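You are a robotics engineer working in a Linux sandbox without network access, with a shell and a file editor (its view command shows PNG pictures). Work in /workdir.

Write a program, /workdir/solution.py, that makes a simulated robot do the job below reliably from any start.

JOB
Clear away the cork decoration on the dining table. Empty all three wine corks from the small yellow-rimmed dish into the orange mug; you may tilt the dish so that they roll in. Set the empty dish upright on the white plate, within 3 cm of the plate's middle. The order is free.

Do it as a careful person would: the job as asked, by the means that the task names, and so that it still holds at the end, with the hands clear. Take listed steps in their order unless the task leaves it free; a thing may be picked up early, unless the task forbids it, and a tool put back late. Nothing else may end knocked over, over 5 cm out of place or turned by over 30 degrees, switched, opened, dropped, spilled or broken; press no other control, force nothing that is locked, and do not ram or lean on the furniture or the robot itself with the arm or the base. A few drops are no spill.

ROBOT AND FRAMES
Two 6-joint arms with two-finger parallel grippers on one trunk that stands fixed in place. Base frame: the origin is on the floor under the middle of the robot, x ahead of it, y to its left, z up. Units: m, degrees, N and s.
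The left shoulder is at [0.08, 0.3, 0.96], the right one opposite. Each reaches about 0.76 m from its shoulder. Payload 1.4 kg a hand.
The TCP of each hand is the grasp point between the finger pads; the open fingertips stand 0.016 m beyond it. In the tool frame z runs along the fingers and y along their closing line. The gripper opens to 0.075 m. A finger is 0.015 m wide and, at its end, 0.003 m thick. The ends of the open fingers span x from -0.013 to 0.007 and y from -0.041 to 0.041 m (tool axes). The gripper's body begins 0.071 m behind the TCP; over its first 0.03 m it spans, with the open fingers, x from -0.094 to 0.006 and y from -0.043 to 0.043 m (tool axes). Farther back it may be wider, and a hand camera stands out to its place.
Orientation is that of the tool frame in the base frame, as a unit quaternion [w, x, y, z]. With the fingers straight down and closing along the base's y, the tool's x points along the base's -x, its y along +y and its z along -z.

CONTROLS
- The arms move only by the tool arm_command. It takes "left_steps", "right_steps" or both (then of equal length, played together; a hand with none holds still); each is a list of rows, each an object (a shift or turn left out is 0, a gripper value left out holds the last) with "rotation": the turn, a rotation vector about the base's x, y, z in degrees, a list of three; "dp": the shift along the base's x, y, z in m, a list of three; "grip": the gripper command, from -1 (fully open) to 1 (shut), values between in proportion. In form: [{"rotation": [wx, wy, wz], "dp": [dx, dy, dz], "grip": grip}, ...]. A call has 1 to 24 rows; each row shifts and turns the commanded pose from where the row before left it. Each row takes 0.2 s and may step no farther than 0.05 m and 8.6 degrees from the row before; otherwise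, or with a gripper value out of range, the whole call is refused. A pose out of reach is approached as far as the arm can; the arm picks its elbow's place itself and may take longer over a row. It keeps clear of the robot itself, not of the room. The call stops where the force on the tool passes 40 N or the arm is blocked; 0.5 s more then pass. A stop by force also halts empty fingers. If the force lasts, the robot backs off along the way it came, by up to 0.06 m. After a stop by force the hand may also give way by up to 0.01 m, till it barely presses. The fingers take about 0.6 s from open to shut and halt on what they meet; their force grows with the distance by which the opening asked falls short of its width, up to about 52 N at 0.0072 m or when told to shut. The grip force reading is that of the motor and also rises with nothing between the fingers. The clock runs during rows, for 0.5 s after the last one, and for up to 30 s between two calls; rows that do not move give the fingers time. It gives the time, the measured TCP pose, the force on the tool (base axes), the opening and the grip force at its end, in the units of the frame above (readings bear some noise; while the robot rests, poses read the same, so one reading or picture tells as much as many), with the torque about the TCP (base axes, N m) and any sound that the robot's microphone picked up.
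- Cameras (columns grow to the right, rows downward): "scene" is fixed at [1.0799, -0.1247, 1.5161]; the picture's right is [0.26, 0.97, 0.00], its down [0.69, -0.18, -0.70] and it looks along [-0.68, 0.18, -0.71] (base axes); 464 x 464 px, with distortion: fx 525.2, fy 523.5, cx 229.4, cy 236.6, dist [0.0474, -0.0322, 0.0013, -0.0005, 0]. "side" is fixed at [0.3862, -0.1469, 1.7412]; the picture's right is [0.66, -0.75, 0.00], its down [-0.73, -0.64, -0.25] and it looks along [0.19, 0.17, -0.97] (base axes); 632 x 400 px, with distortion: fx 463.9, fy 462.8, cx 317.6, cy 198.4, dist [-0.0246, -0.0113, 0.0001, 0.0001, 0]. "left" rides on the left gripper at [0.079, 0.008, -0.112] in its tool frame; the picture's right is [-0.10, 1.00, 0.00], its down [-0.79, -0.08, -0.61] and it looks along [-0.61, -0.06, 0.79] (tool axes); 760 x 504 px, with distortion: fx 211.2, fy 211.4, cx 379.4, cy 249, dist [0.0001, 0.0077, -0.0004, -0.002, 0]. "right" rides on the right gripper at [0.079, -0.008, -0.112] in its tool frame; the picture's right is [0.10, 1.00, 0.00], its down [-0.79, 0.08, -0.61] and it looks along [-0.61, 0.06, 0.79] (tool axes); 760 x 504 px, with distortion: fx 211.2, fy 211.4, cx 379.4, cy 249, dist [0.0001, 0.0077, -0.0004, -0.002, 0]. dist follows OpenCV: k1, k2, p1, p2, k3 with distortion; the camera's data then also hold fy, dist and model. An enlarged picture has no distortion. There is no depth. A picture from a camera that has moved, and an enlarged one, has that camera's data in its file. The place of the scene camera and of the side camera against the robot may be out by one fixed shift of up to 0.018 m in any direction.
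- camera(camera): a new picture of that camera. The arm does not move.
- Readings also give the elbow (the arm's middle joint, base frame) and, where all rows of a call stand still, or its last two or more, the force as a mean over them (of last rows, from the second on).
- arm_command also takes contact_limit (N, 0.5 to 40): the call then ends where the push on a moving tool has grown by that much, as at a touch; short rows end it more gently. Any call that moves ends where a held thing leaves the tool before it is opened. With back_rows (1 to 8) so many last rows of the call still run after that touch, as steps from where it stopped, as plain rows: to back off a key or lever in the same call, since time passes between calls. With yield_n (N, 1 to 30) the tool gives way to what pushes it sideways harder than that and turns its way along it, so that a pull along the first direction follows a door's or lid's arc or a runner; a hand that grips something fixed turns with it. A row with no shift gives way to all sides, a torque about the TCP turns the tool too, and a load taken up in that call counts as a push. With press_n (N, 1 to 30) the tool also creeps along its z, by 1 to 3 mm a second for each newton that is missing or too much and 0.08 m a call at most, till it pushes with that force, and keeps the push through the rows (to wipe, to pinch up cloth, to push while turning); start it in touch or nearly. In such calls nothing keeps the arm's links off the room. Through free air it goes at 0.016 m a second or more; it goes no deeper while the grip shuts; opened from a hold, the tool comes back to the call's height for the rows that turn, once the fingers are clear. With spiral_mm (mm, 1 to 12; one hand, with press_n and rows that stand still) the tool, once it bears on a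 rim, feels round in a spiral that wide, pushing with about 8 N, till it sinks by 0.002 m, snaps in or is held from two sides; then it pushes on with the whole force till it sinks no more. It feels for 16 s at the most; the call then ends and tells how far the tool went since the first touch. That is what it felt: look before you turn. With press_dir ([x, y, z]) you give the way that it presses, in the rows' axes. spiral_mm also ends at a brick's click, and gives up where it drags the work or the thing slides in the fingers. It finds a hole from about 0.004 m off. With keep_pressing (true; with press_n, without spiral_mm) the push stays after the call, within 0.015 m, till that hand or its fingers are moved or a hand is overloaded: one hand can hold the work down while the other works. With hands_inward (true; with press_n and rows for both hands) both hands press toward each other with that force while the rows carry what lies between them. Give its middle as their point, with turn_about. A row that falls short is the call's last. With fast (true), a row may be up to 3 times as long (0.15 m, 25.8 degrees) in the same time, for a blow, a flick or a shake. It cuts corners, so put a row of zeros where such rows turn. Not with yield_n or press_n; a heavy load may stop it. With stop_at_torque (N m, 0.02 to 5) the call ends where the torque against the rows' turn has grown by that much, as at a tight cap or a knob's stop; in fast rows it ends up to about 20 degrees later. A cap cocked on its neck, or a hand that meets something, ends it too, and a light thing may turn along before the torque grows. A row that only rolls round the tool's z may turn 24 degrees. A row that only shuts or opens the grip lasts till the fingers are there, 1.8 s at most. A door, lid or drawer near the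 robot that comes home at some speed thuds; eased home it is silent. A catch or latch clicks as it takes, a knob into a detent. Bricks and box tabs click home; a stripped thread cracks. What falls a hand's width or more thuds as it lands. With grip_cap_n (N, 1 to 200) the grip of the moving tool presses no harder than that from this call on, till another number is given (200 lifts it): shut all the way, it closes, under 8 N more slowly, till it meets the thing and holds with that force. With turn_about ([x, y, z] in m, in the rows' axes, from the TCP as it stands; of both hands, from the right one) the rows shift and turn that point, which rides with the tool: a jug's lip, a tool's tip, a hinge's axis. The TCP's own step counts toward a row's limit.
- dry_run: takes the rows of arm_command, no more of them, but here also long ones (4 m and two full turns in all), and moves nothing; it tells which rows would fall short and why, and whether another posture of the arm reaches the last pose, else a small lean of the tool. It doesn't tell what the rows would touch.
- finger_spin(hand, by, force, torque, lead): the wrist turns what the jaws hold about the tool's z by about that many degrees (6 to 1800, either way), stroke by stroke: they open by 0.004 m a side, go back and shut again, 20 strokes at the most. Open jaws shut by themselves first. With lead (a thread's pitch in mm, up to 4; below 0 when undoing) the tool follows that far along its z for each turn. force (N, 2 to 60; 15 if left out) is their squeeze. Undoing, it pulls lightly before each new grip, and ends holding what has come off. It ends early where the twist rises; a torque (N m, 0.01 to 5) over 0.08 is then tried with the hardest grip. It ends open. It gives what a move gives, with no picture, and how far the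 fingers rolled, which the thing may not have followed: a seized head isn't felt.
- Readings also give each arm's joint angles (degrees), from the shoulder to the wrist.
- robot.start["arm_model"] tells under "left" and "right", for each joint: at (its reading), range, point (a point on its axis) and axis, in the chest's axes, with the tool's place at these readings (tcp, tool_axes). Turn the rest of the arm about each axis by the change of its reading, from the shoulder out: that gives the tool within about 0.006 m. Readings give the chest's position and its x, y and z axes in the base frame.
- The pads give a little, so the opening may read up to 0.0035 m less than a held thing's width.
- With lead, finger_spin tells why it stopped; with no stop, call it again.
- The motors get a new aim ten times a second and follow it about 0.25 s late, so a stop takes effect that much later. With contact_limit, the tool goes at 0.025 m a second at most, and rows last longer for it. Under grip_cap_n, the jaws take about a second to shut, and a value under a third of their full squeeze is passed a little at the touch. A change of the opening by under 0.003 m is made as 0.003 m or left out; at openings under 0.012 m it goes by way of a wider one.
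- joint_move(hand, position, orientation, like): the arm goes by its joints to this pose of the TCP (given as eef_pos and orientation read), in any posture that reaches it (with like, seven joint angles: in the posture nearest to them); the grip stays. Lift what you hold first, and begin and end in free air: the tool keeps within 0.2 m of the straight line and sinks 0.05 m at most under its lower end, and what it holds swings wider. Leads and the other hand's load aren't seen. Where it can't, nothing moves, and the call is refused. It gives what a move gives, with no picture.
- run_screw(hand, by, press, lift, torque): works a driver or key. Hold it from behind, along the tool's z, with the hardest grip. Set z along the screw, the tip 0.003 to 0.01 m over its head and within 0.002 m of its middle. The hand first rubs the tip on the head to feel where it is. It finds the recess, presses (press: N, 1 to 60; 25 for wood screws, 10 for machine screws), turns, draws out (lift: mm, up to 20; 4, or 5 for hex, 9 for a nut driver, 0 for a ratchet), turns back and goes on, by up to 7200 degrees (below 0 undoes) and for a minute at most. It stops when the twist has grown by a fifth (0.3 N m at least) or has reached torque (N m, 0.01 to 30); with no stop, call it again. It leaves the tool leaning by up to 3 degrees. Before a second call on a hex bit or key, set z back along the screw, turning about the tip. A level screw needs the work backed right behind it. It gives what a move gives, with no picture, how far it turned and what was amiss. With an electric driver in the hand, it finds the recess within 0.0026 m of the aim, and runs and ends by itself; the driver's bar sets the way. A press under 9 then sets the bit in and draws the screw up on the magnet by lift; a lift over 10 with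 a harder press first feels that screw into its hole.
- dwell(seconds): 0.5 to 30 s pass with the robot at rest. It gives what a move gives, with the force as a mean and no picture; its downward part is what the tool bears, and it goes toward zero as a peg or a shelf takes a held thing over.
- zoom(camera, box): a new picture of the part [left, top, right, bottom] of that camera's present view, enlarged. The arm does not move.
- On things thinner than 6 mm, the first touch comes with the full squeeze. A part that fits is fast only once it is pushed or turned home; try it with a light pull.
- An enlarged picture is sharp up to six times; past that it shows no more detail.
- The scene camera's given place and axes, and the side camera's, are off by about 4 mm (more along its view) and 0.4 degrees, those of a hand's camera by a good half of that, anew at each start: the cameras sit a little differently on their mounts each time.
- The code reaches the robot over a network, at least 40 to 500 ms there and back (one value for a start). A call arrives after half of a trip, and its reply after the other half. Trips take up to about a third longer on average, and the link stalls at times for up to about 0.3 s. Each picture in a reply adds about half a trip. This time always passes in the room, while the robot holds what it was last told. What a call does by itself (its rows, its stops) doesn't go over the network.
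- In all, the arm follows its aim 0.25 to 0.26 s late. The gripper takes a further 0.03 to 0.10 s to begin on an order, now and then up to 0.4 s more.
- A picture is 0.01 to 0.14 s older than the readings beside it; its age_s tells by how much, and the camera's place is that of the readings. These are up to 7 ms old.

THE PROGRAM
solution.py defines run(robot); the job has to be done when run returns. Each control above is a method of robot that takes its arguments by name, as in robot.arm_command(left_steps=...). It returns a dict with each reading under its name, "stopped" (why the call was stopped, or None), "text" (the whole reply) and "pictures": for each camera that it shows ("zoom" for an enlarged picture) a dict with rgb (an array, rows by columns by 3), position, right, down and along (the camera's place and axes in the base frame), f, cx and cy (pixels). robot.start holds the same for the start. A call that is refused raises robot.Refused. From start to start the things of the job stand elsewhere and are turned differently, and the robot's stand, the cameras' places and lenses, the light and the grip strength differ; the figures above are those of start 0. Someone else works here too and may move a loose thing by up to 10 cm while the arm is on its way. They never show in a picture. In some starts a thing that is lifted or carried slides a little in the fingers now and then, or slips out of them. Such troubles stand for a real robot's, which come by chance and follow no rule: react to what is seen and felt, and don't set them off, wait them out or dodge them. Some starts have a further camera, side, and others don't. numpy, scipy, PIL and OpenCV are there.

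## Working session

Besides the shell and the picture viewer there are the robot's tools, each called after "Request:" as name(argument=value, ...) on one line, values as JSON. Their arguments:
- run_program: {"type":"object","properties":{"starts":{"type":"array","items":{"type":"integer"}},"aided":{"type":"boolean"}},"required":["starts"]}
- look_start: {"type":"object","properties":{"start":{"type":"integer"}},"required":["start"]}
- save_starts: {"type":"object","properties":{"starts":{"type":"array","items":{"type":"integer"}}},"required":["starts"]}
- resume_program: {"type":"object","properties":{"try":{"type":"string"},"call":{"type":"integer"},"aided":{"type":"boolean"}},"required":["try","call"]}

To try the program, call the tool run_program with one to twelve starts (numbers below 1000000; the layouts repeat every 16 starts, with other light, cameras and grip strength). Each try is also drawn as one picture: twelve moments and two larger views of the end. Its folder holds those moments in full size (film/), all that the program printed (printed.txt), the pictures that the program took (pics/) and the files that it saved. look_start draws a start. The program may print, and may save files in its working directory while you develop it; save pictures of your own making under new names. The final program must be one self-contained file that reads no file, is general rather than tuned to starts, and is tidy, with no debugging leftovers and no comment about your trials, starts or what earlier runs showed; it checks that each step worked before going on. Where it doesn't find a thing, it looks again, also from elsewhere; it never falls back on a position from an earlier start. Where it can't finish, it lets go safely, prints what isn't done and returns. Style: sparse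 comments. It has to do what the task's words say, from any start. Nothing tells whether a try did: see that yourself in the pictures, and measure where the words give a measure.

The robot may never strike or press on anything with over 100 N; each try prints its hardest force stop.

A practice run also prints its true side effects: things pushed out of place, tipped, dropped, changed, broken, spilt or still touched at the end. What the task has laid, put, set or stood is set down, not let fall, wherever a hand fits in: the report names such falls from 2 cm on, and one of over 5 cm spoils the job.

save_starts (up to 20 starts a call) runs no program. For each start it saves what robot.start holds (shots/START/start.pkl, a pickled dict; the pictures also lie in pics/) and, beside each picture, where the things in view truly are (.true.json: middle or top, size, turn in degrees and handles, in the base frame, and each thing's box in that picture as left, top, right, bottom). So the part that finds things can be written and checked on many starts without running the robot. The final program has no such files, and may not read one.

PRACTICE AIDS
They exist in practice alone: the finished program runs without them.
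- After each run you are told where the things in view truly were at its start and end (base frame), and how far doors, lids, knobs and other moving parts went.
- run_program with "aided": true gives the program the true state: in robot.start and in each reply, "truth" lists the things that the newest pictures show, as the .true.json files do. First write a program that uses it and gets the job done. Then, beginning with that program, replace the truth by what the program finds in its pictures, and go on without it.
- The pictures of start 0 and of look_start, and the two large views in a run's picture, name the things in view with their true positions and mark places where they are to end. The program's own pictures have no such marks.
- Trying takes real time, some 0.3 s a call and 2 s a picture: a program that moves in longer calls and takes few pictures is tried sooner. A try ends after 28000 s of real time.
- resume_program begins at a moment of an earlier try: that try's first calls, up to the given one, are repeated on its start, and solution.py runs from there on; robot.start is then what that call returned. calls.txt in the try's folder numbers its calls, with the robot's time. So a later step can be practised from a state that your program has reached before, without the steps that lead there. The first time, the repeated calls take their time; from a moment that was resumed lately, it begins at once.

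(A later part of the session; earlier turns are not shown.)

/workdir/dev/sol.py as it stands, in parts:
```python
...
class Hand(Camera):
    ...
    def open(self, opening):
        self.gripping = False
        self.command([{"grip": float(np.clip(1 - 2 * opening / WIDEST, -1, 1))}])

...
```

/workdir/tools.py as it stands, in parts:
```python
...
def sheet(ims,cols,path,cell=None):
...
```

Request:
run_program(starts=[208,209,210,211,212,213,214,215,216,217,218,219])

```text
start 208: the program ran to its end; ended at 257 s after 197 calls; force stops 0; side effects: none; picture: runs/017_start208/film.png
truly, at the start (base frame, m): wine cork middle [0.51, 0.025, 0.768], turned 43.0 degrees; mug middle [0.595, -0.195, 0.795], turned -156.0 degrees; wine cork middle [0.533, 0.004, 0.786], turned 53.0 degrees; wine cork middle [0.531, 0.036, 0.772], turned 43.0 degrees; small dish middle [0.516, 0.021, 0.765], turned 45.0 degrees; side plate middle [0.699, 0.166, 0.762], turned 46.0 degrees; tumbler middle [0.484, 0.223, 0.8], turned 45.0 degrees; spoon middle [0.42, 0.337, 0.752], turned -135.0 degrees
truly, at the end (base frame, m): wine cork middle [0.622, -0.188, 0.807], turned -109.0 degrees; mug middle [0.595, -0.195, 0.795], turned -156.0 degrees; wine cork middle [0.592, -0.18, 0.777], turned 10.0 degrees; wine cork middle [0.619, -0.206, 0.777], turned -50.0 degrees; small dish middle [0.701, 0.169, 0.77], turned 51.0 degrees; side plate middle [0.699, 0.166, 0.762], turned 45.0 degrees; tumbler middle [0.484, 0.223, 0.8], turned 45.0 degrees; spoon middle [0.42, 0.337, 0.752], turned -135.0 degrees; dinner plate middle [0.537, 0.453, 0.762], turned 45.0 degrees
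truly, parts that move: nutcracker lever turns from 0 (shut) to 60 (open) degrees: 0.1 at the start, 0.1 to 0.1 on the way, 0.1 at the end

start 209: the program ran to its end; ended at 373 s after 264 calls; force stops 0; side effects: none; picture: runs/017_start209/film.png
truly, at the start (base frame, m): wine cork middle [0.475, 0.061, 0.768], turned 43.0 degrees; mug middle [0.498, -0.113, 0.795], turned 156.0 degrees; wine cork middle [0.498, 0.039, 0.786], turned 53.0 degrees; wine cork middle [0.496, 0.071, 0.772], turned 43.0 degrees; small dish middle [0.481, 0.057, 0.765], turned 45.0 degrees; side plate middle [0.588, 0.197, 0.762], turned 48.0 degrees; tumbler middle [0.449, 0.258, 0.8], turned 45.0 degrees; spoon middle [0.385, 0.372, 0.752], turned -135.0 degrees
truly, at the end (base frame, m): wine cork middle [0.507, -0.105, 0.784], turned -40.0 degrees; mug middle [0.498, -0.113, 0.795], turned 156.0 degrees; wine cork middle [0.523, -0.124, 0.79], turned -46.0 degrees; small dish middle [0.59, 0.199, 0.77], turned 40.0 degrees; side plate middle [0.588, 0.197, 0.762], turned 48.0 degrees; tumbler middle [0.449, 0.258, 0.8], turned 45.0 degrees; spoon middle [0.385, 0.372, 0.752], turned -135.0 degrees; dinner plate middle [0.502, 0.488, 0.762], turned 45.0 degrees
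truly, parts that move: nutcracker lever turns from 0 (shut) to 60 (open) degrees: 0.1 at the start, 0.1 to 0.1 on the way, 0.1 at the end

start 210: the program ran to its end; ended at 209 s after 223 calls; force stops 0; side effects: none; picture: runs/017_start210/film.png
truly, at the start (base frame, m): wine cork middle [0.475, 0.061, 0.768], turned 43.0 degrees; mug middle [0.549, -0.044, 0.795], turned -157.0 degrees; wine cork middle [0.498, 0.039, 0.786], turned 53.0 degrees; wine cork middle [0.496, 0.071, 0.772], turned 43.0 degrees; small dish middle [0.481, 0.057, 0.765], turned 45.0 degrees; side plate middle [0.653, 0.235, 0.762], turned 127.0 degrees; tumbler middle [0.449, 0.258, 0.8], turned 45.0 degrees; spoon middle [0.385, 0.372, 0.752], turned -135.0 degrees
truly, at the end (base frame, m): wine cork middle [0.572, -0.017, 0.777], turned -29.0 degrees; mug middle [0.549, -0.044, 0.795], turned -157.0 degrees; wine cork middle [0.559, -0.037, 0.767], turned 79.0 degrees; wine cork middle [0.577, -0.048, 0.79], turned -42.0 degrees; small dish middle [0.655, 0.236, 0.77], turned 34.0 degrees; side plate middle [0.653, 0.235, 0.762], turned 127.0 degrees; tumbler middle [0.449, 0.258, 0.8], turned 45.0 degrees; spoon middle [0.385, 0.372, 0.752], turned -135.0 degrees; dinner plate middle [0.502, 0.488, 0.762], turned 45.0 degrees
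truly, parts that move: nutcracker lever turns from 0 (shut) to 60 (open) degrees: 0.1 at the start, 0.1 to 0.1 on the way, 0.1 at the end
Setback: the dish is not where it was

start 211: the program ran to its end; ended at 261 s after 260 calls; force stops 0; side effects: none; picture: runs/017_start211/film.png
truly, at the start (base frame, m): wine cork middle [0.475, 0.061, 0.768], turned 43.0 degrees; mug middle [0.57, -0.108, 0.795], turned 133.0 degrees; wine cork middle [0.498, 0.039, 0.786], turned 53.0 degrees; wine cork middle [0.496, 0.071, 0.772], turned 43.0 degrees; small dish middle [0.481, 0.057, 0.765], turned 45.0 degrees; side plate middle [0.636, 0.221, 0.762], turned 146.0 degrees; tumbler middle [0.449, 0.258, 0.8], turned 45.0 degrees; spoon middle [0.385, 0.372, 0.752], turned -135.0 degrees
truly, at the end (base frame, m): wine cork middle [0.577, -0.101, 0.777], turned -26.0 degrees; mug middle [0.57, -0.108, 0.795], turned 133.0 degrees; wine cork middle [0.57, -0.131, 0.777], turned -39.0 degrees; wine cork middle [0.598, -0.111, 0.777], turned -72.0 degrees; small dish middle [0.639, 0.22, 0.77], turned 34.0 degrees; side plate middle [0.636, 0.221, 0.762], turned 146.0 degrees; tumbler middle [0.449, 0.258, 0.8], turned 45.0 degrees; spoon middle [0.385, 0.372, 0.752], turned -135.0 degrees; dinner plate middle [0.502, 0.488, 0.762], turned 45.0 degrees
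truly, parts that move: nutcracker lever turns from 0 (shut) to 60 (open) degrees: 0.1 at the start, 0.1 to 0.1 on the way, 0.1 at the end

start 212: the program ran to its end; ended at 265 s after 243 calls; force stops 0; side effects: none; picture: runs/017_start212/film.png
truly, at the start (base frame, m): wine cork middle [0.475, 0.061, 0.768], turned 43.0 degrees; mug middle [0.404, -0.047, 0.795], turned 126.0 degrees; wine cork middle [0.498, 0.039, 0.786], turned 53.0 degrees; wine cork middle [0.496, 0.071, 0.772], turned 43.0 degrees; small dish middle [0.481, 0.057, 0.765], turned 45.0 degrees; side plate middle [0.642, 0.229, 0.762], turned 148.0 degrees; tumbler middle [0.449, 0.258, 0.8], turned 45.0 degrees; spoon middle [0.385, 0.372, 0.752], turned -135.0 degrees
truly, at the end (base frame, m): wine cork middle [0.403, -0.074, 0.778], turned -66.0 degrees; mug middle [0.404, -0.047, 0.795], turned 126.0 degrees; wine cork middle [0.421, -0.053, 0.79], turned 35.0 degrees; small dish middle [0.644, 0.23, 0.77], turned 53.0 degrees; side plate middle [0.642, 0.229, 0.762], turned 148.0 degrees; tumbler middle [0.449, 0.258, 0.8], turned 45.0 degrees; spoon middle [0.385, 0.372, 0.752], turned -135.0 degrees; dinner plate middle [0.502, 0.488, 0.762], turned 45.0 degrees
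truly, parts that move: nutcracker lever turns from 0 (shut) to 60 (open) degrees: 0.1 at the start, 0.1 to 0.1 on the way, 0.1 at the end

start 213: the program ran to its end; ended at 332 s after 324 calls; force stops 0; side effects: none; picture: runs/017_start213/film.png
truly, at the start (base frame, m): wine cork middle [0.475, 0.131, 0.768], turned 43.0 degrees; mug middle [0.436, -0.011, 0.795], turned -83.0 degrees; wine cork middle [0.498, 0.11, 0.786], turned 53.0 degrees; wine cork middle [0.496, 0.142, 0.772], turned 43.0 degrees; small dish middle [0.481, 0.127, 0.765], turned 45.0 degrees; side plate middle [0.656, 0.305, 0.762], turned 122.0 degrees; tumbler middle [0.449, 0.329, 0.8], turned 45.0 degrees; spoon middle [0.385, 0.443, 0.752], turned -135.0 degrees; dinner plate middle [0.502, 0.559, 0.762], turned 45.0 degrees
truly, at the end (base frame, m): wine cork middle [0.433, 0.01, 0.787], turned 41.0 degrees; mug middle [0.436, -0.011, 0.795], turned -83.0 degrees; wine cork middle [0.424, 0.002, 0.767], turned 43.0 degrees; wine cork middle [0.444, 0.015, 0.767], turned 39.0 degrees; small dish middle [0.65, 0.306, 0.77], turned 69.0 degrees; side plate middle [0.654, 0.306, 0.762], turned 122.0 degrees; tumbler middle [0.449, 0.329, 0.8], turned 45.0 degrees; spoon middle [0.385, 0.443, 0.752], turned -135.0 degrees
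truly, parts that move: nutcracker lever turns from 0 (shut) to 60 (open) degrees: 0.1 at the start, 0.1 to 0.1 on the way, 0.1 at the end

start 214: the program ran to its end; ended at 253 s after 230 calls; force stops 0; side effects: none; picture: runs/017_start214/film.png
truly, at the start (base frame, m): wine cork middle [0.545, -0.01, 0.768], turned 43.0 degrees; mug middle [0.621, -0.184, 0.795], turned 79.0 degrees; wine cork middle [0.569, -0.031, 0.786], turned 53.0 degrees; wine cork middle [0.567, 0.0, 0.772], turned 43.0 degrees; small dish middle [0.552, -0.014, 0.765], turned 45.0 degrees; side plate middle [0.709, 0.152, 0.762], turned 146.0 degrees; spoon middle [0.455, 0.301, 0.752], turned -135.0 degrees; tumbler middle [0.52, 0.187, 0.8], turned 45.0 degrees; dinner plate middle [0.573, 0.417, 0.762], turned 45.0 degrees
truly, at the end (base frame, m): wine cork middle [0.624, -0.222, 0.777], turned 84.0 degrees; mug middle [0.621, -0.184, 0.795], turned 79.0 degrees; wine cork middle [0.604, -0.21, 0.777], turned -47.0 degrees; wine cork middle [0.623, -0.189, 0.777], turned 7.0 degrees; small dish middle [0.711, 0.15, 0.77], turned 41.0 degrees; side plate middle [0.709, 0.152, 0.762], turned 146.0 degrees; tumbler middle [0.52, 0.187, 0.8], turned 45.0 degrees; spoon middle [0.455, 0.301, 0.752], turned -135.0 degrees; dinner plate middle [0.573, 0.417, 0.762], turned 45.0 degrees
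truly, parts that move: nutcracker lever turns from 0 (shut) to 60 (open) degrees: 0.1 at the start, 0.1 to 0.1 on the way, 0.1 at the end

start 215: the program ran to its end; ended at 288 s after 270 calls; force stops 0; side effects: none; picture: runs/017_start215/film.png
truly, at the start (base frame, m): wine cork middle [0.51, 0.096, 0.768], turned 43.0 degrees; mug middle [0.487, -0.044, 0.795], turned -55.0 degrees; wine cork middle [0.533, 0.075, 0.786], turned 53.0 degrees; wine cork middle [0.531, 0.106, 0.772], turned 43.0 degrees; small dish middle [0.516, 0.092, 0.765], turned 45.0 degrees; side plate middle [0.652, 0.253, 0.762], turned 134.0 degrees; tumbler middle [0.484, 0.293, 0.8], turned 45.0 degrees; spoon middle [0.42, 0.407, 0.752], turned -135.0 degrees; dinner plate middle [0.537, 0.523, 0.762], turned 45.0 degrees
truly, at the end (base frame, m): wine cork middle [0.466, -0.045, 0.777], turned -64.0 degrees; mug middle [0.487, -0.044, 0.795], turned -55.0 degrees; wine cork middle [0.486, -0.019, 0.79], turned 45.0 degrees; small dish middle [0.654, 0.256, 0.77], turned 52.0 degrees; side plate middle [0.652, 0.253, 0.762], turned 134.0 degrees; tumbler middle [0.484, 0.293, 0.8], turned 45.0 degrees; spoon middle [0.42, 0.407, 0.752], turned -135.0 degrees; dinner plate middle [0.537, 0.523, 0.762], turned 45.0 degrees
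truly, parts that move: nutcracker lever turns from 0 (shut) to 60 (open) degrees: 0.1 at the start, 0.1 to 0.1 on the way, 0.1 at the end

start 216: the program ran to its end; ended at 220 s after 204 calls; force stops 0; side effects: none; picture: runs/017_start216/film.png
truly, at the start (base frame, m): wine cork middle [0.439, 0.096, 0.768], turned 43.0 degrees; mug middle [0.511, -0.06, 0.795], turned 126.0 degrees; wine cork middle [0.463, 0.075, 0.786], turned 53.0 degrees; wine cork middle [0.461, 0.106, 0.772], turned 43.0 degrees; small dish middle [0.446, 0.092, 0.765], turned 45.0 degrees; side plate middle [0.594, 0.221, 0.762], turned -49.0 degrees; tumbler middle [0.414, 0.293, 0.8], turned 45.0 degrees; spoon middle [0.349, 0.407, 0.752], turned -135.0 degrees; dinner plate middle [0.467, 0.523, 0.762], turned 45.0 degrees
truly, at the end (base frame, m): wine cork middle [0.509, -0.081, 0.79], turned 26.0 degrees; mug middle [0.511, -0.06, 0.795], turned 126.0 degrees; wine cork middle [0.529, -0.069, 0.767], turned -62.0 degrees; wine cork middle [0.535, -0.071, 0.79], turned -4.0 degrees; small dish middle [0.596, 0.221, 0.77], turned 50.0 degrees; side plate middle [0.594, 0.221, 0.762], turned -49.0 degrees; tumbler middle [0.414, 0.293, 0.8], turned 45.0 degrees; spoon middle [0.349, 0.407, 0.752], turned -135.0 degrees; dinner plate middle [0.467, 0.523, 0.762], turned 45.0 degrees; nutcracker lever middle [0.809, 0.139, 0.925], turned to 0.1 degrees (shut 0.0, open 60.0)
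truly, parts that move: nutcracker lever turns from 0 (shut) to 60 (open) degrees: 0.1 at the start, 0.1 to 0.1 on the way, 0.1 at the end

start 217: the program ran to its end; ended at 352 s after 268 calls; force stops 0; side effects: none; picture: runs/017_start217/film.png
truly, at the start (base frame, m): wine cork middle [0.51, 0.025, 0.768], turned 43.0 degrees; mug middle [0.574, -0.179, 0.795], turned 54.0 degrees; wine cork middle [0.533, 0.004, 0.786], turned 53.0 degrees; wine cork middle [0.531, 0.035, 0.772], turned 43.0 degrees; small dish middle [0.516, 0.021, 0.765], turned 45.0 degrees; side plate middle [0.636, 0.133, 0.762], turned 143.0 degrees; tumbler middle [0.484, 0.223, 0.8], turned 45.0 degrees; spoon middle [0.42, 0.336, 0.752], turned -135.0 degrees
truly, at the end (base frame, m): wine cork middle [0.567, -0.185, 0.809], turned -37.0 degrees; mug middle [0.574, -0.179, 0.795], turned 54.0 degrees; wine cork middle [0.559, -0.215, 0.777], turned 2.0 degrees; wine cork middle [0.57, -0.184, 0.777], turned 24.0 degrees; small dish middle [0.64, 0.133, 0.77], turned 50.0 degrees; side plate middle [0.636, 0.133, 0.762], turned 143.0 degrees; tumbler middle [0.484, 0.223, 0.8], turned 45.0 degrees; spoon middle [0.42, 0.336, 0.752], turned -135.0 degrees; dinner plate middle [0.537, 0.452, 0.762], turned 45.0 degrees
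truly, parts that move: nutcracker lever turns from 0 (shut) to 60 (open) degrees: 0.1 at the start, 0.1 to 0.1 on the way, 0.1 at the end

start 218: the program ran to its end; ended at 248 s after 200 calls; force stops 0; side effects: none; picture: runs/017_start218/film.png
truly, at the start (base frame, m): wine cork middle [0.51, 0.025, 0.768], turned 43.0 degrees; mug middle [0.587, -0.156, 0.795], turned 136.0 degrees; wine cork middle [0.533, 0.004, 0.786], turned 53.0 degrees; wine cork middle [0.531, 0.036, 0.772], turned 43.0 degrees; small dish middle [0.516, 0.021, 0.765], turned 45.0 degrees; side plate middle [0.675, 0.202, 0.762], turned -137.0 degrees; tumbler middle [0.484, 0.223, 0.8], turned 45.0 degrees; spoon middle [0.42, 0.337, 0.752], turned -135.0 degrees
truly, at the end (base frame, m): wine cork middle [0.594, -0.157, 0.777], turned -12.0 degrees; mug middle [0.587, -0.156, 0.795], turned 136.0 degrees; wine cork middle [0.596, -0.188, 0.777], turned 1.0 degrees; wine cork middle [0.617, -0.162, 0.777], turned 7.0 degrees; small dish middle [0.677, 0.203, 0.77], turned 36.0 degrees; side plate middle [0.675, 0.202, 0.762], turned -137.0 degrees; tumbler middle [0.484, 0.223, 0.8], turned 45.0 degrees; spoon middle [0.42, 0.337, 0.752], turned -135.0 degrees; dinner plate middle [0.537, 0.453, 0.762], turned 45.0 degrees
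truly, parts that move: nutcracker lever turns from 0 (shut) to 60 (open) degrees: 0.1 at the start, 0.1 to 0.1 on the way, 0.1 at the end

start 219: the program ran to its end; ended at 311 s after 261 calls; force stops 0; side effects: none; picture: runs/017_start219/film.png
truly, at the start (base frame, m): wine cork middle [0.475, 0.061, 0.768], turned 43.0 degrees; mug middle [0.583, -0.121, 0.795], turned 86.0 degrees; wine cork middle [0.498, 0.039, 0.786], turned 53.0 degrees; wine cork middle [0.496, 0.071, 0.772], turned 43.0 degrees; small dish middle [0.481, 0.057, 0.765], turned 45.0 degrees; side plate middle [0.59, 0.17, 0.762], turned -43.0 degrees; tumbler middle [0.449, 0.258, 0.8], turned 45.0 degrees; spoon middle [0.385, 0.372, 0.752], turned -135.0 degrees
truly, at the end (base frame, m): wine cork middle [0.601, -0.134, 0.777], turned 79.0 degrees; mug middle [0.583, -0.121, 0.795], turned 87.0 degrees; wine cork middle [0.577, -0.153, 0.777], turned 8.0 degrees; wine cork middle [0.579, -0.127, 0.777], turned 17.0 degrees; small dish middle [0.593, 0.17, 0.77], turned 42.0 degrees; side plate middle [0.59, 0.17, 0.762], turned -43.0 degrees; tumbler middle [0.449, 0.258, 0.8], turned 45.0 degrees; spoon middle [0.385, 0.372, 0.752], turned -135.0 degrees; dinner plate middle [0.502, 0.488, 0.762], turned 45.0 degrees
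truly, parts that move: nutcracker lever turns from 0 (shut) to 60 (open) degrees: 0.1 at the start, 0.1 to 0.1 on the way, 0.1 at the end
```

```bash
cd /workdir/runs; ls 017_start209/pics | grep png | sed -n '1,200p' | tr '\n' ' ' | cut -c1-1500; echo; head -5 017_start209/calls.txt; grep -c . 017_start209/calls.txt; ls 017_start209/film; for s in 210 213; do echo; echo $s; grep -v arm_command 017_start$s/calls.txt | awk '{printf "%s:%s ", $1, substr($0, index($0,$2), 0)}' | cut -c1-700; done
```

```text
000_left.png 000_right.png 000_scene.png 000_side.png 005_scene.png 006_zoom.png 007_zoom.png 008_zoom.png 009_zoom.png 010_side.png 011_right.png 012_left.png 014_zoom.png 015_zoom.png 016_zoom.png 017_zoom.png 021_scene.png 022_side.png 023_right.png 030_scene.png 031_side.png 032_right.png 047_scene.png 048_side.png 049_right.png 059_right.png 068_scene.png 069_side.png 070_right.png 077_scene.png 078_side.png 079_right.png 080_left.png 081_zoom.png 082_zoom.png 083_zoom.png 084_zoom.png 089_scene.png 090_side.png 091_right.png 099_scene.png 100_side.png 101_right.png 118_scene.png 119_side.png 120_right.png 130_right.png 137_scene.png 138_side.png 139_right.png 146_scene.png 147_zoom.png 148_side.png 149_right.png 150_left.png 151_zoom.png 152_zoom.png 153_zoom.png 154_zoom.png 158_scene.png 159_side.png 160_right.png 167_scene.png 168_side.png 169_right.png 184_scene.png 185_side.png 186_right.png 197_right.png 204_scene.png 205_side.png 206_right.png 212_scene.png 213_zoom.png 214_side.png 215_right.png 216_left.png 217_zoom.png 218_zoom.png 219_zoom.png 220_zoom.png 224_scene.png 225_side.png 226_left.png 233_scene.png 234_side.png 235_left.png 250_left.png 259_scene.png 260_side.png 261_left.png 267_left.png 275_left.png 287_scene.png 288_zoom.png 289_side.png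 290_right.png 291_left.png 292_zoom.png 293_zoom.png 294_zoom.png 295_zoom.png 

1 1.3 s arm_command
2 4.1 s arm_command
3 6.7 s arm_command
4 7.2 s camera
5 7.9 s zoom
264
00_0s.png
01_32s.png
02_54s.png
03_81s.png
04_106s.png
05_142s.png
06_167s.png
07_203s.png
08_240s.png
09_311s.png
10_347s.png
11_373s.png

210
4: 5: 6: 7: 8: 9: 10: 11: 12: 13: 14: 15: 18: 19: 20: 26: 27: 28: 32: 33: 34: 35: 36: 37: 38: 39: 42: 43: 44: 50: 51: 52: 62: 63: 64: 74: 80: 81: 82: 88: 89: 90: 91: 92: 93: 94: 95: 96: 99: 100: 101: 108: 109: 110: 124: 125: 126: 132: 138: 139: 140: 146: 147: 148: 149: 150: 151: 152: 153: 154: 157: 158: 159: 165: 166: 167: 181: 190: 191: 192: 197: 202: 213: 214: 215: 216: 217: 218: 219: 220: 221: 222: 223: 

213
4: 5: 6: 7: 8: 9: 10: 11: 12: 13: 14: 15: 18: 19: 20: 27: 28: 29: 39: 40: 41: 47: 53: 54: 55: 61: 62: 63: 64: 65: 66: 67: 68: 71: 72: 73: 79: 80: 81: 95: 96: 97: 104: 110: 111: 112: 118: 119: 120: 121: 122: 123: 124: 125: 126: 129: 130: 131: 138: 139: 140: 155: 156: 157: 164: 169: 170: 171: 176: 177: 178: 179: 180: 181: 182: 183: 184: 187: 188: 189: 195: 196: 197: 211: 219: 220: 221: 226: 233: 235: 236: 237: 238: 239: 248: 249: 250: 259: 265: 267: 268: 269: 270: 271: 280: 281: 282: 287: 292: 294: 295: 296: 297: 314: 315: 316: 317: 318: 319: 320: 321: 322: 323: 324: 
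```

```bash
cd /workdir; cat > dev/mugsheet.py <<'E'
import sys,glob,os,json,cv2,numpy as np
sys.path.insert(0,'/workdir'); from tools import sheet
from PIL import Image
ims=[]
for run in sys.argv[1:]:
    P=sorted(glob.glob(f'/workdir/runs/{run}/pics/*.png')); kinds=[os.path.basename(p)[4:-4] for p in P]
    hand=lambda k: k in('left','right')
    idx=[i for i in range(4,len(P)-4) if hand(kinds[i]) and kinds[i-1]=='side' and kinds[i-2]=='scene' and hand(kinds[i-3]) and hand(kinds[i-4]) and kinds[i+1]=='scene']
    row=[]
    for i in idx[-3:]:
        for j in (i-3,):
            im=np.array(Image.open(P[j]).convert('RGB'))[90:310,270:490]; im=cv2.resize(im,(330,330),interpolation=cv2.INTER_CUBIC)
            cv2.putText(im,run[4:]+' '+os.path.basename(P[j])[:3],(3,16),0,0.55,(0,0,255),2); row.append(im)
    p=[p for p,k in zip(P,kinds) if k=='side'][-1]; im=np.array(Image.open(p).convert('RGB'))
    f=im.astype(float); m=((f[...,0]>170)&(f[...,2]<0.33*f[...,0])&(f[...,1]<0.62*f[...,0])).astype(np.uint8)
    s=cv2.boxFilter(m.astype(np.float32),-1,(45,45)); y,x=np.unravel_index(s.argmax(),s.shape)
    row=(row+[np.zeros((330,330,3),np.uint8)]*3)[:3]+[cv2.resize(cv2.getRectSubPix(im,(110,110),(float(x),float(y))),(330,330),interpolation=cv2.INTER_CUBIC)]
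    ims+=row
sheet(ims,4,'/workdir/pics/a.png',(330,330))
E
python3 dev/mugsheet.py 017_start209 017_start212 017_start215; python3 - <<'E'
import sys,glob; sys.path.insert(0,'/workdir'); from tools import sheet
from PIL import Image; import numpy as np
P=sorted(glob.glob('/workdir/runs/017_start210/pics/*.png')); print([p.split('/')[-1] for p in P[16:26]])
sheet([np.array(Image.open(p).convert('RGB')) for p in P[16:22]],3,'/workdir/pics/b.png',(420,300))
E
```

```text
['020_scene.png', '021_side.png', '022_right.png', '029_scene.png', '030_side.png', '031_right.png', '036_scene.png', '037_side.png', '038_right.png', '039_left.png']
```

View /workdir/pics/a.png

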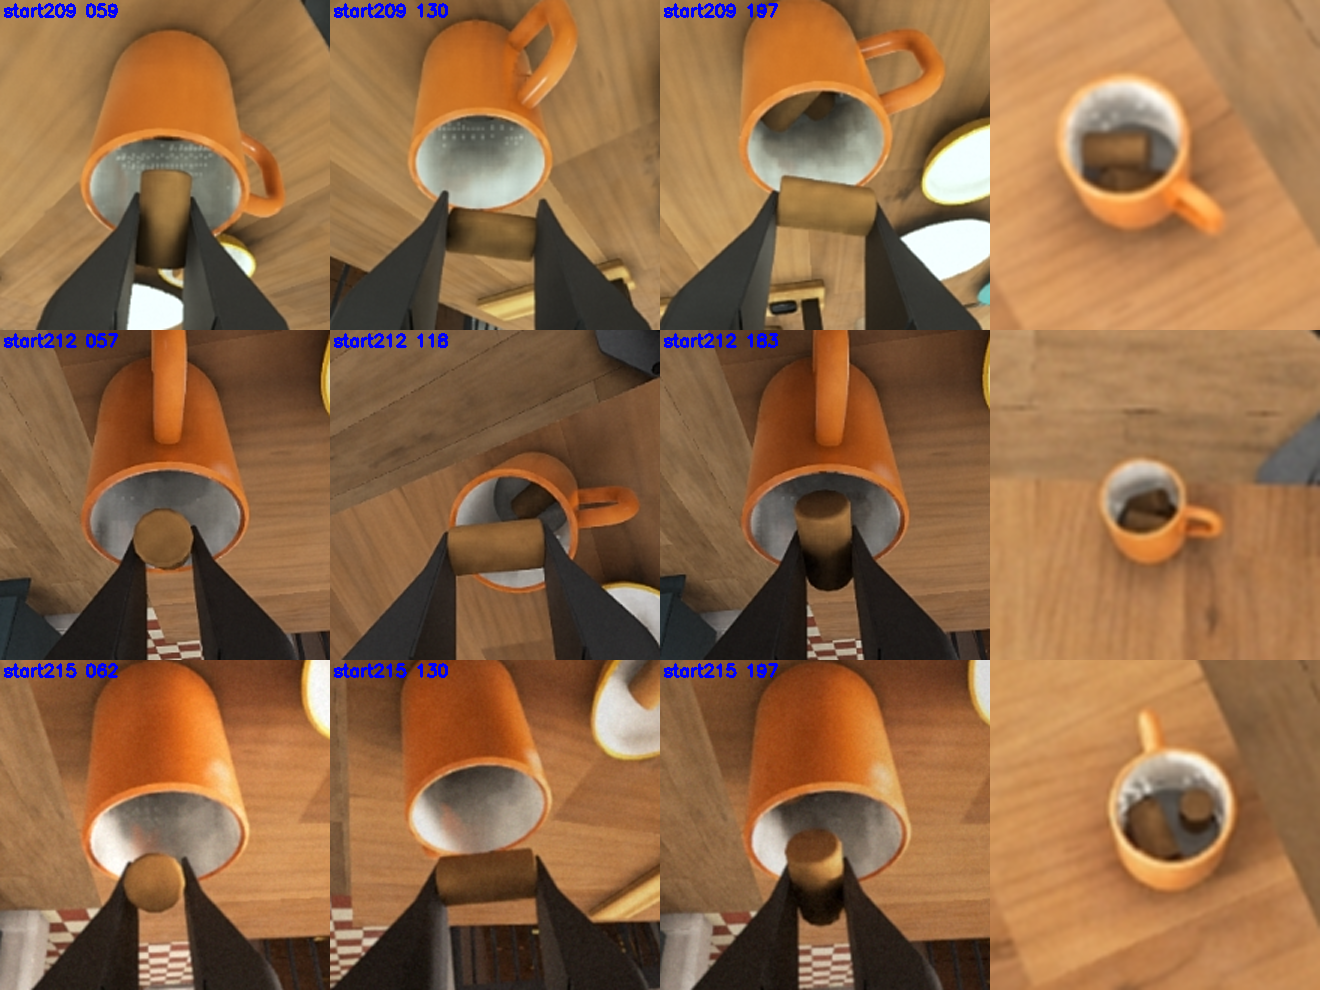

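View /workdir/pics/b.png

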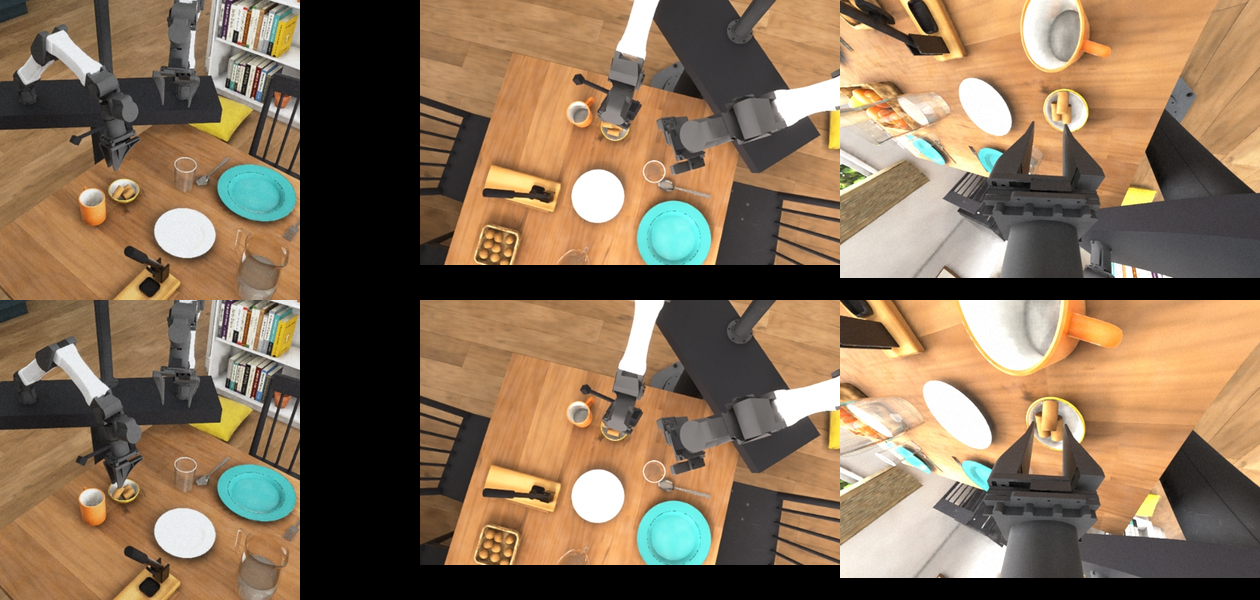

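Request:
run_program(starts=[220,221,222,223,1506,7319,24118,90533,311277,482910,650004,987654])

```text
start 220: the program ran to its end; ended at 247 s after 209 calls; force stops 0; side effects: none; picture: runs/018_start220/film.png
truly, at the start (base frame, m): wine cork middle [0.475, 0.061, 0.768], turned 43.0 degrees; mug middle [0.535, -0.073, 0.795], turned 139.0 degrees; wine cork middle [0.498, 0.039, 0.786], turned 53.0 degrees; wine cork middle [0.496, 0.071, 0.772], turned 43.0 degrees; small dish middle [0.481, 0.057, 0.765], turned 45.0 degrees; side plate middle [0.583, 0.177, 0.762], turned -42.0 degrees; tumbler middle [0.449, 0.258, 0.8], turned 45.0 degrees; spoon middle [0.385, 0.372, 0.752], turned -135.0 degrees
truly, at the end (base frame, m): wine cork middle [0.579, -0.04, 0.796], turned -39.0 degrees; mug middle [0.583, -0.031, 0.795], turned 137.0 degrees; wine cork middle [0.598, -0.037, 0.767], turned 29.0 degrees; wine cork middle [0.608, -0.048, 0.79], turned -51.0 degrees; small dish middle [0.581, 0.178, 0.77], turned 35.0 degrees; side plate middle [0.583, 0.177, 0.762], turned -42.0 degrees; tumbler middle [0.449, 0.258, 0.8], turned 45.0 degrees; spoon middle [0.385, 0.372, 0.752], turned -135.0 degrees; dinner plate middle [0.502, 0.488, 0.762], turned 45.0 degrees
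truly, parts that move: nutcracker lever turns from 0 (shut) to 60 (open) degrees: 0.1 at the start, 0.1 to 0.1 on the way, 0.1 at the end
Setback: the mug has moved

start 221: the program ran to its end; ended at 351 s after 263 calls; force stops 0; side effects: none; picture: runs/018_start221/film.png
truly, at the start (base frame, m): wine cork middle [0.475, 0.06, 0.768], turned 43.0 degrees; mug middle [0.564, -0.156, 0.795], turned -126.0 degrees; wine cork middle [0.498, 0.039, 0.786], turned 53.0 degrees; wine cork middle [0.496, 0.071, 0.772], turned 43.0 degrees; small dish middle [0.481, 0.056, 0.765], turned 45.0 degrees; side plate middle [0.619, 0.163, 0.762], turned 137.0 degrees; tumbler middle [0.449, 0.258, 0.8], turned 45.0 degrees; spoon middle [0.385, 0.372, 0.752], turned -135.0 degrees
truly, at the end (base frame, m): wine cork middle [0.594, -0.135, 0.799], turned -171.0 degrees; mug middle [0.564, -0.156, 0.795], turned -126.0 degrees; wine cork middle [0.562, -0.146, 0.777], turned -38.0 degrees; wine cork middle [0.584, -0.137, 0.767], turned -167.0 degrees; small dish middle [0.62, 0.166, 0.77], turned 50.0 degrees; side plate middle [0.619, 0.162, 0.762], turned 137.0 degrees; tumbler middle [0.449, 0.258, 0.8], turned 45.0 degrees; spoon middle [0.385, 0.372, 0.752], turned -135.0 degrees; dinner plate middle [0.502, 0.488, 0.762], turned 45.0 degrees
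truly, parts that move: nutcracker lever turns from 0 (shut) to 60 (open) degrees: 0.1 at the start, 0.1 to 0.1 on the way, 0.1 at the end

start 222: the program ran to its end; ended at 278 s after 263 calls; force stops 0; side effects: none; picture: runs/018_start222/film.png
truly, at the start (base frame, m): wine cork middle [0.475, 0.061, 0.768], turned 43.0 degrees; mug middle [0.542, -0.113, 0.795], turned -101.0 degrees; wine cork middle [0.498, 0.039, 0.786], turned 53.0 degrees; wine cork middle [0.496, 0.071, 0.772], turned 43.0 degrees; small dish middle [0.481, 0.057, 0.765], turned 45.0 degrees; side plate middle [0.655, 0.248, 0.762], turned -57.0 degrees; tumbler middle [0.449, 0.258, 0.8], turned 45.0 degrees; spoon middle [0.385, 0.372, 0.752], turned -135.0 degrees
truly, at the end (base frame, m): wine cork middle [0.547, -0.108, 0.767], turned 94.0 degrees; mug middle [0.542, -0.113, 0.795], turned -101.0 degrees; wine cork middle [0.545, -0.081, 0.767], turned 91.0 degrees; wine cork middle [0.554, -0.1, 0.789], turned 69.0 degrees; small dish middle [0.657, 0.248, 0.77], turned 35.0 degrees; side plate middle [0.655, 0.248, 0.762], turned -57.0 degrees; tumbler middle [0.449, 0.258, 0.8], turned 45.0 degrees; spoon middle [0.385, 0.372, 0.752], turned -135.0 degrees; dinner plate middle [0.502, 0.488, 0.762], turned 45.0 degrees
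truly, parts that move: nutcracker lever turns from 0 (shut) to 60 (open) degrees: 0.1 at the start, 0.1 to 0.1 on the way, 0.1 at the end

start 223: the program ran to its end; ended at 219 s after 199 calls; force stops 0; side effects: none; picture: runs/018_start223/film.png
truly, at the start (base frame, m): wine cork middle [0.439, 0.096, 0.768], turned 43.0 degrees; mug middle [0.551, -0.109, 0.795], turned 175.0 degrees; wine cork middle [0.463, 0.075, 0.786], turned 53.0 degrees; wine cork middle [0.461, 0.106, 0.772], turned 43.0 degrees; small dish middle [0.446, 0.092, 0.765], turned 45.0 degrees; side plate middle [0.566, 0.225, 0.762], turned -34.0 degrees; tumbler middle [0.414, 0.293, 0.8], turned 45.0 degrees; spoon middle [0.349, 0.407, 0.752], turned -135.0 degrees; dinner plate middle [0.467, 0.523, 0.762], turned 45.0 degrees
truly, at the end (base frame, m): wine cork middle [0.578, -0.097, 0.789], turned 61.0 degrees; mug middle [0.551, -0.109, 0.795], turned 175.0 degrees; wine cork middle [0.562, -0.122, 0.777], turned 6.0 degrees; wine cork middle [0.577, -0.104, 0.767], turned 54.0 degrees; small dish middle [0.568, 0.225, 0.77], turned 42.0 degrees; side plate middle [0.566, 0.225, 0.762], turned -34.0 degrees; tumbler middle [0.414, 0.293, 0.8], turned 45.0 degrees; spoon middle [0.349, 0.407, 0.752], turned -135.0 degrees; dinner plate middle [0.467, 0.523, 0.762], turned 45.0 degrees; nutcracker lever middle [0.809, 0.139, 0.925], turned to 0.1 degrees (shut 0.0, open 60.0)
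truly, parts that move: nutcracker lever turns from 0 (shut) to 60 (open) degrees: 0.1 at the start, 0.1 to 0.1 on the way, 0.1 at the end

start 1506: the program ran to its end; ended at 495 s after 478 calls; force stops 0; side effects: none; picture: runs/018_start1506/film.png
truly, at the start (base frame, m): wine cork middle [0.475, 0.061, 0.768], turned 43.0 degrees; mug middle [0.549, -0.044, 0.795], turned -157.0 degrees; wine cork middle [0.498, 0.039, 0.786], turned 53.0 degrees; wine cork middle [0.496, 0.071, 0.772], turned 43.0 degrees; small dish middle [0.481, 0.057, 0.765], turned 45.0 degrees; side plate middle [0.653, 0.235, 0.762], turned 127.0 degrees; tumbler middle [0.449, 0.258, 0.8], turned 45.0 degrees; spoon middle [0.385, 0.372, 0.752], turned -135.0 degrees
truly, at the end (base frame, m): wine cork middle [0.552, -0.033, 0.774], turned -18.0 degrees; mug middle [0.549, -0.044, 0.795], turned -157.0 degrees; wine cork middle [0.576, -0.043, 0.767], turned 141.0 degrees; wine cork middle [0.578, -0.028, 0.789], turned 33.0 degrees; small dish middle [0.654, 0.236, 0.77], turned 46.0 degrees; side plate middle [0.653, 0.235, 0.762], turned 127.0 degrees; tumbler middle [0.449, 0.258, 0.8], turned 45.0 degrees; spoon middle [0.385, 0.372, 0.752], turned -135.0 degrees; dinner plate middle [0.502, 0.488, 0.762], turned 45.0 degrees
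truly, parts that move: nutcracker lever turns from 0 (shut) to 60 (open) degrees: 0.1 at the start, 0.1 to 0.1 on the way, 0.1 at the end
Setback: the dish is not where it was
Setback: the dish is not where it was
Setback: the dish is not where it was
Setback: the dish is not where it was
Setback: the fingers missed their hold
Setback: the dish is not where it was
Setback: the dish is not where it was
Setback: the dish is not where it was

start 7319: the program ran to its end; ended at 255 s after 245 calls; force stops 0; side effects: none; picture: runs/018_start7319/film.png
truly, at the start (base frame, m): wine cork middle [0.51, 0.096, 0.768], turned 43.0 degrees; mug middle [0.487, -0.044, 0.795], turned -55.0 degrees; wine cork middle [0.533, 0.075, 0.786], turned 53.0 degrees; wine cork middle [0.531, 0.106, 0.772], turned 43.0 degrees; small dish middle [0.516, 0.092, 0.765], turned 45.0 degrees; side plate middle [0.652, 0.253, 0.762], turned 134.0 degrees; tumbler middle [0.484, 0.293, 0.8], turned 45.0 degrees; spoon middle [0.42, 0.407, 0.752], turned -135.0 degrees; dinner plate middle [0.537, 0.523, 0.762], turned 45.0 degrees
truly, at the end (base frame, m): wine cork middle [0.47, -0.04, 0.767], turned 61.0 degrees; mug middle [0.487, -0.044, 0.795], turned -55.0 degrees; wine cork middle [0.482, -0.016, 0.767], turned -121.0 degrees; wine cork middle [0.476, -0.029, 0.786], turned 60.0 degrees; small dish middle [0.659, 0.255, 0.77], turned 37.0 degrees; side plate middle [0.652, 0.253, 0.762], turned 134.0 degrees; tumbler middle [0.484, 0.293, 0.8], turned 45.0 degrees; spoon middle [0.42, 0.407, 0.752], turned -135.0 degrees; dinner plate middle [0.537, 0.523, 0.762], turned 45.0 degrees
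truly, parts that move: nutcracker lever turns from 0 (shut) to 60 (open) degrees: 0.1 at the start, 0.1 to 0.1 on the way, 0.1 at the end

start 24118: the program ran to its end; ended at 210 s after 197 calls; force stops 0; side effects: none; picture: runs/018_start24118/film.png
truly, at the start (base frame, m): wine cork middle [0.545, -0.01, 0.768], turned 43.0 degrees; mug middle [0.621, -0.184, 0.795], turned 79.0 degrees; wine cork middle [0.569, -0.031, 0.786], turned 53.0 degrees; wine cork middle [0.567, 0.0, 0.772], turned 43.0 degrees; small dish middle [0.552, -0.014, 0.765], turned 45.0 degrees; side plate middle [0.709, 0.152, 0.762], turned 146.0 degrees; tumbler middle [0.52, 0.187, 0.8], turned 45.0 degrees; spoon middle [0.455, 0.301, 0.752], turned -135.0 degrees
truly, at the end (base frame, m): wine cork middle [0.605, -0.209, 0.809], turned 25.0 degrees; mug middle [0.621, -0.184, 0.795], turned 79.0 degrees; wine cork middle [0.604, -0.207, 0.777], turned -50.0 degrees; wine cork middle [0.623, -0.194, 0.767], turned 40.0 degrees; small dish middle [0.714, 0.151, 0.77], turned 40.0 degrees; side plate middle [0.709, 0.152, 0.762], turned 146.0 degrees; tumbler middle [0.52, 0.187, 0.8], turned 45.0 degrees; spoon middle [0.455, 0.301, 0.752], turned -135.0 degrees; dinner plate middle [0.573, 0.417, 0.762], turned 45.0 degrees
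truly, parts that move: nutcracker lever turns from 0 (shut) to 60 (open) degrees: 0.1 at the start, 0.1 to 0.1 on the way, 0.1 at the end

start 90533: the program ran to its end; ended at 185 s after 191 calls; force stops 0; side effects: none; picture: runs/018_start90533/film.png
truly, at the start (base frame, m): wine cork middle [0.475, 0.131, 0.768], turned 43.0 degrees; mug middle [0.436, -0.011, 0.795], turned -83.0 degrees; wine cork middle [0.498, 0.11, 0.786], turned 53.0 degrees; wine cork middle [0.496, 0.142, 0.772], turned 43.0 degrees; small dish middle [0.481, 0.127, 0.765], turned 45.0 degrees; side plate middle [0.656, 0.305, 0.762], turned 122.0 degrees; tumbler middle [0.449, 0.329, 0.8], turned 45.0 degrees; spoon middle [0.385, 0.443, 0.752], turned -135.0 degrees
truly, at the end (base frame, m): wine cork middle [0.428, -0.005, 0.789], turned 66.0 degrees; mug middle [0.436, -0.011, 0.795], turned -83.0 degrees; wine cork middle [0.425, 0.009, 0.767], turned 32.0 degrees; wine cork middle [0.442, 0.021, 0.777], turned 63.0 degrees; small dish middle [0.658, 0.306, 0.77], turned 56.0 degrees; side plate middle [0.656, 0.305, 0.762], turned 122.0 degrees; tumbler middle [0.449, 0.329, 0.8], turned 45.0 degrees; spoon middle [0.385, 0.443, 0.752], turned -135.0 degrees
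truly, parts that move: nutcracker lever turns from 0 (shut) to 60 (open) degrees: 0.1 at the start, 0.1 to 0.1 on the way, 0.1 at the end

start 311277: the program ran to its end; ended at 265 s after 265 calls; force stops 0; side effects: none; picture: runs/018_start311277/film.png
truly, at the start (base frame, m): wine cork middle [0.475, 0.061, 0.768], turned 43.0 degrees; mug middle [0.564, -0.156, 0.795], turned -126.0 degrees; wine cork middle [0.498, 0.039, 0.786], turned 53.0 degrees; wine cork middle [0.496, 0.071, 0.772], turned 43.0 degrees; small dish middle [0.481, 0.057, 0.765], turned 45.0 degrees; side plate middle [0.619, 0.163, 0.762], turned 137.0 degrees; tumbler middle [0.449, 0.258, 0.8], turned 45.0 degrees; spoon middle [0.385, 0.372, 0.752], turned -135.0 degrees
truly, at the end (base frame, m): wine cork middle [0.584, -0.14, 0.767], turned 19.0 degrees; mug middle [0.564, -0.156, 0.795], turned -126.0 degrees; wine cork middle [0.557, -0.152, 0.777], turned -34.0 degrees; wine cork middle [0.57, -0.133, 0.787], turned 78.0 degrees; small dish middle [0.622, 0.163, 0.77], turned 45.0 degrees; side plate middle [0.619, 0.163, 0.762], turned 137.0 degrees; tumbler middle [0.449, 0.258, 0.8], turned 45.0 degrees; spoon middle [0.385, 0.372, 0.752], turned -135.0 degrees; dinner plate middle [0.502, 0.488, 0.762], turned 45.0 degrees
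truly, parts that move: nutcracker lever turns from 0 (shut) to 60 (open) degrees: 0.1 at the start, 0.1 to 0.1 on the way, 0.1 at the end

start 482910: the program ran to its end; ended at 273 s after 199 calls; force stops 0; side effects: none; picture: runs/018_start482910/film.png
truly, at the start (base frame, m): wine cork middle [0.475, 0.061, 0.768], turned 43.0 degrees; mug middle [0.542, -0.113, 0.795], turned -101.0 degrees; wine cork middle [0.498, 0.039, 0.786], turned 53.0 degrees; wine cork middle [0.496, 0.071, 0.772], turned 43.0 degrees; small dish middle [0.481, 0.057, 0.765], turned 45.0 degrees; side plate middle [0.655, 0.248, 0.762], turned -57.0 degrees; tumbler middle [0.449, 0.258, 0.8], turned 45.0 degrees; spoon middle [0.385, 0.372, 0.752], turned -135.0 degrees
truly, at the end (base frame, m): wine cork middle [0.54, -0.092, 0.79], turned -18.0 degrees; mug middle [0.542, -0.113, 0.795], turned -101.0 degrees; wine cork middle [0.536, -0.096, 0.767], turned 26.0 degrees; wine cork middle [0.557, -0.089, 0.767], turned 26.0 degrees; small dish middle [0.657, 0.249, 0.77], turned 46.0 degrees; side plate middle [0.655, 0.248, 0.762], turned -57.0 degrees; tumbler middle [0.449, 0.258, 0.8], turned 45.0 degrees; spoon middle [0.385, 0.372, 0.752], turned -135.0 degrees; dinner plate middle [0.502, 0.488, 0.762], turned 45.0 degrees
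truly, parts that move: nutcracker lever turns from 0 (shut) to 60 (open) degrees: 0.1 at the start, 0.1 to 0.1 on the way, 0.1 at the end

start 650004: the program ran to its end; ended at 215 s after 195 calls; force stops 0; side effects: none; picture: runs/018_start650004/film.png
truly, at the start (base frame, m): wine cork middle [0.475, 0.06, 0.768], turned 43.0 degrees; mug middle [0.404, -0.047, 0.795], turned 126.0 degrees; wine cork middle [0.498, 0.039, 0.786], turned 53.0 degrees; wine cork middle [0.496, 0.071, 0.772], turned 43.0 degrees; small dish middle [0.481, 0.056, 0.765], turned 45.0 degrees; side plate middle [0.642, 0.229, 0.762], turned 148.0 degrees; tumbler middle [0.449, 0.258, 0.8], turned 45.0 degrees; spoon middle [0.385, 0.372, 0.752], turned -135.0 degrees
truly, at the end (base frame, m): wine cork middle [0.418, -0.066, 0.786], turned 41.0 degrees; mug middle [0.404, -0.047, 0.795], turned 126.0 degrees; wine cork middle [0.404, -0.069, 0.767], turned 43.0 degrees; wine cork middle [0.425, -0.054, 0.767], turned 40.0 degrees; small dish middle [0.643, 0.231, 0.77], turned 53.0 degrees; side plate middle [0.642, 0.229, 0.762], turned 148.0 degrees; tumbler middle [0.449, 0.258, 0.8], turned 45.0 degrees; spoon middle [0.385, 0.372, 0.752], turned -135.0 degrees; dinner plate middle [0.502, 0.488, 0.762], turned 45.0 degrees
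truly, parts that move: nutcracker lever turns from 0 (shut) to 60 (open) degrees: 0.1 at the start, 0.1 to 0.1 on the way, 0.1 at the end

start 987654: the program ran to its end; ended at 213 s after 203 calls; force stops 0; side effects: none; picture: runs/018_start987654/film.png
truly, at the start (base frame, m): wine cork middle [0.545, -0.01, 0.768], turned 43.0 degrees; mug middle [0.622, -0.184, 0.795], turned 79.0 degrees; wine cork middle [0.569, -0.031, 0.786], turned 53.0 degrees; wine cork middle [0.567, 0.0, 0.772], turned 43.0 degrees; small dish middle [0.552, -0.014, 0.765], turned 45.0 degrees; side plate middle [0.709, 0.152, 0.762], turned 146.0 degrees; tumbler middle [0.52, 0.187, 0.8], turned 45.0 degrees; spoon middle [0.455, 0.301, 0.752], turned -135.0 degrees
truly, at the end (base frame, m): wine cork middle [0.63, -0.195, 0.79], turned -149.0 degrees; mug middle [0.622, -0.184, 0.795], turned 79.0 degrees; wine cork middle [0.606, -0.208, 0.777], turned -48.0 degrees; wine cork middle [0.627, -0.198, 0.767], turned 23.0 degrees; small dish middle [0.711, 0.153, 0.77], turned 33.0 degrees; side plate middle [0.709, 0.152, 0.762], turned 146.0 degrees; tumbler middle [0.52, 0.187, 0.8], turned 45.0 degrees; spoon middle [0.455, 0.301, 0.752], turned -135.0 degrees; dinner plate middle [0.573, 0.417, 0.762], turned 45.0 degrees
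truly, parts that move: nutcracker lever turns from 0 (shut) to 60 (open) degrees: 0.1 at the start, 0.1 to 0.1 on the way, 0.1 at the end
```

```bash
cd /workdir; cat > dev/standoff.py <<'E'
import sys,glob,os,cv2,numpy as np
sys.path.insert(0,'/workdir'); from tools import sheet
from PIL import Image
ims=[]
for run in sys.argv[1:]:
    P=sorted(glob.glob(f'/workdir/runs/{run}/pics/*.png')); k=[os.path.basename(p)[4:-4] for p in P]
    for i in range(6,len(P)):
        if k[i] in('left','right') and k[i-5:i]==['scene','side',k[i],'scene','side']:
            im=np.array(Image.open(P[i]).convert('RGB'))[110:330,270:490]; im=cv2.resize(im,(260,260),interpolation=cv2.INTER_CUBIC)
            cv2.putText(im,run[9:]+' '+os.path.basename(P[i])[:5],(3,16),0,0.55,(0,0,255),2); ims.append(im)
sheet(ims,5,'/workdir/pics/a.png',(260,260))
E
python3 dev/standoff.py 018_start1506 017_start210; ls runs/018_start1506/pics | sed -n 5,12p
```

```text
000_scene.json
000_scene.png
000_side.json
000_side.png
005_scene.json
005_scene.png
006_zoom.json
006_zoom.png
```

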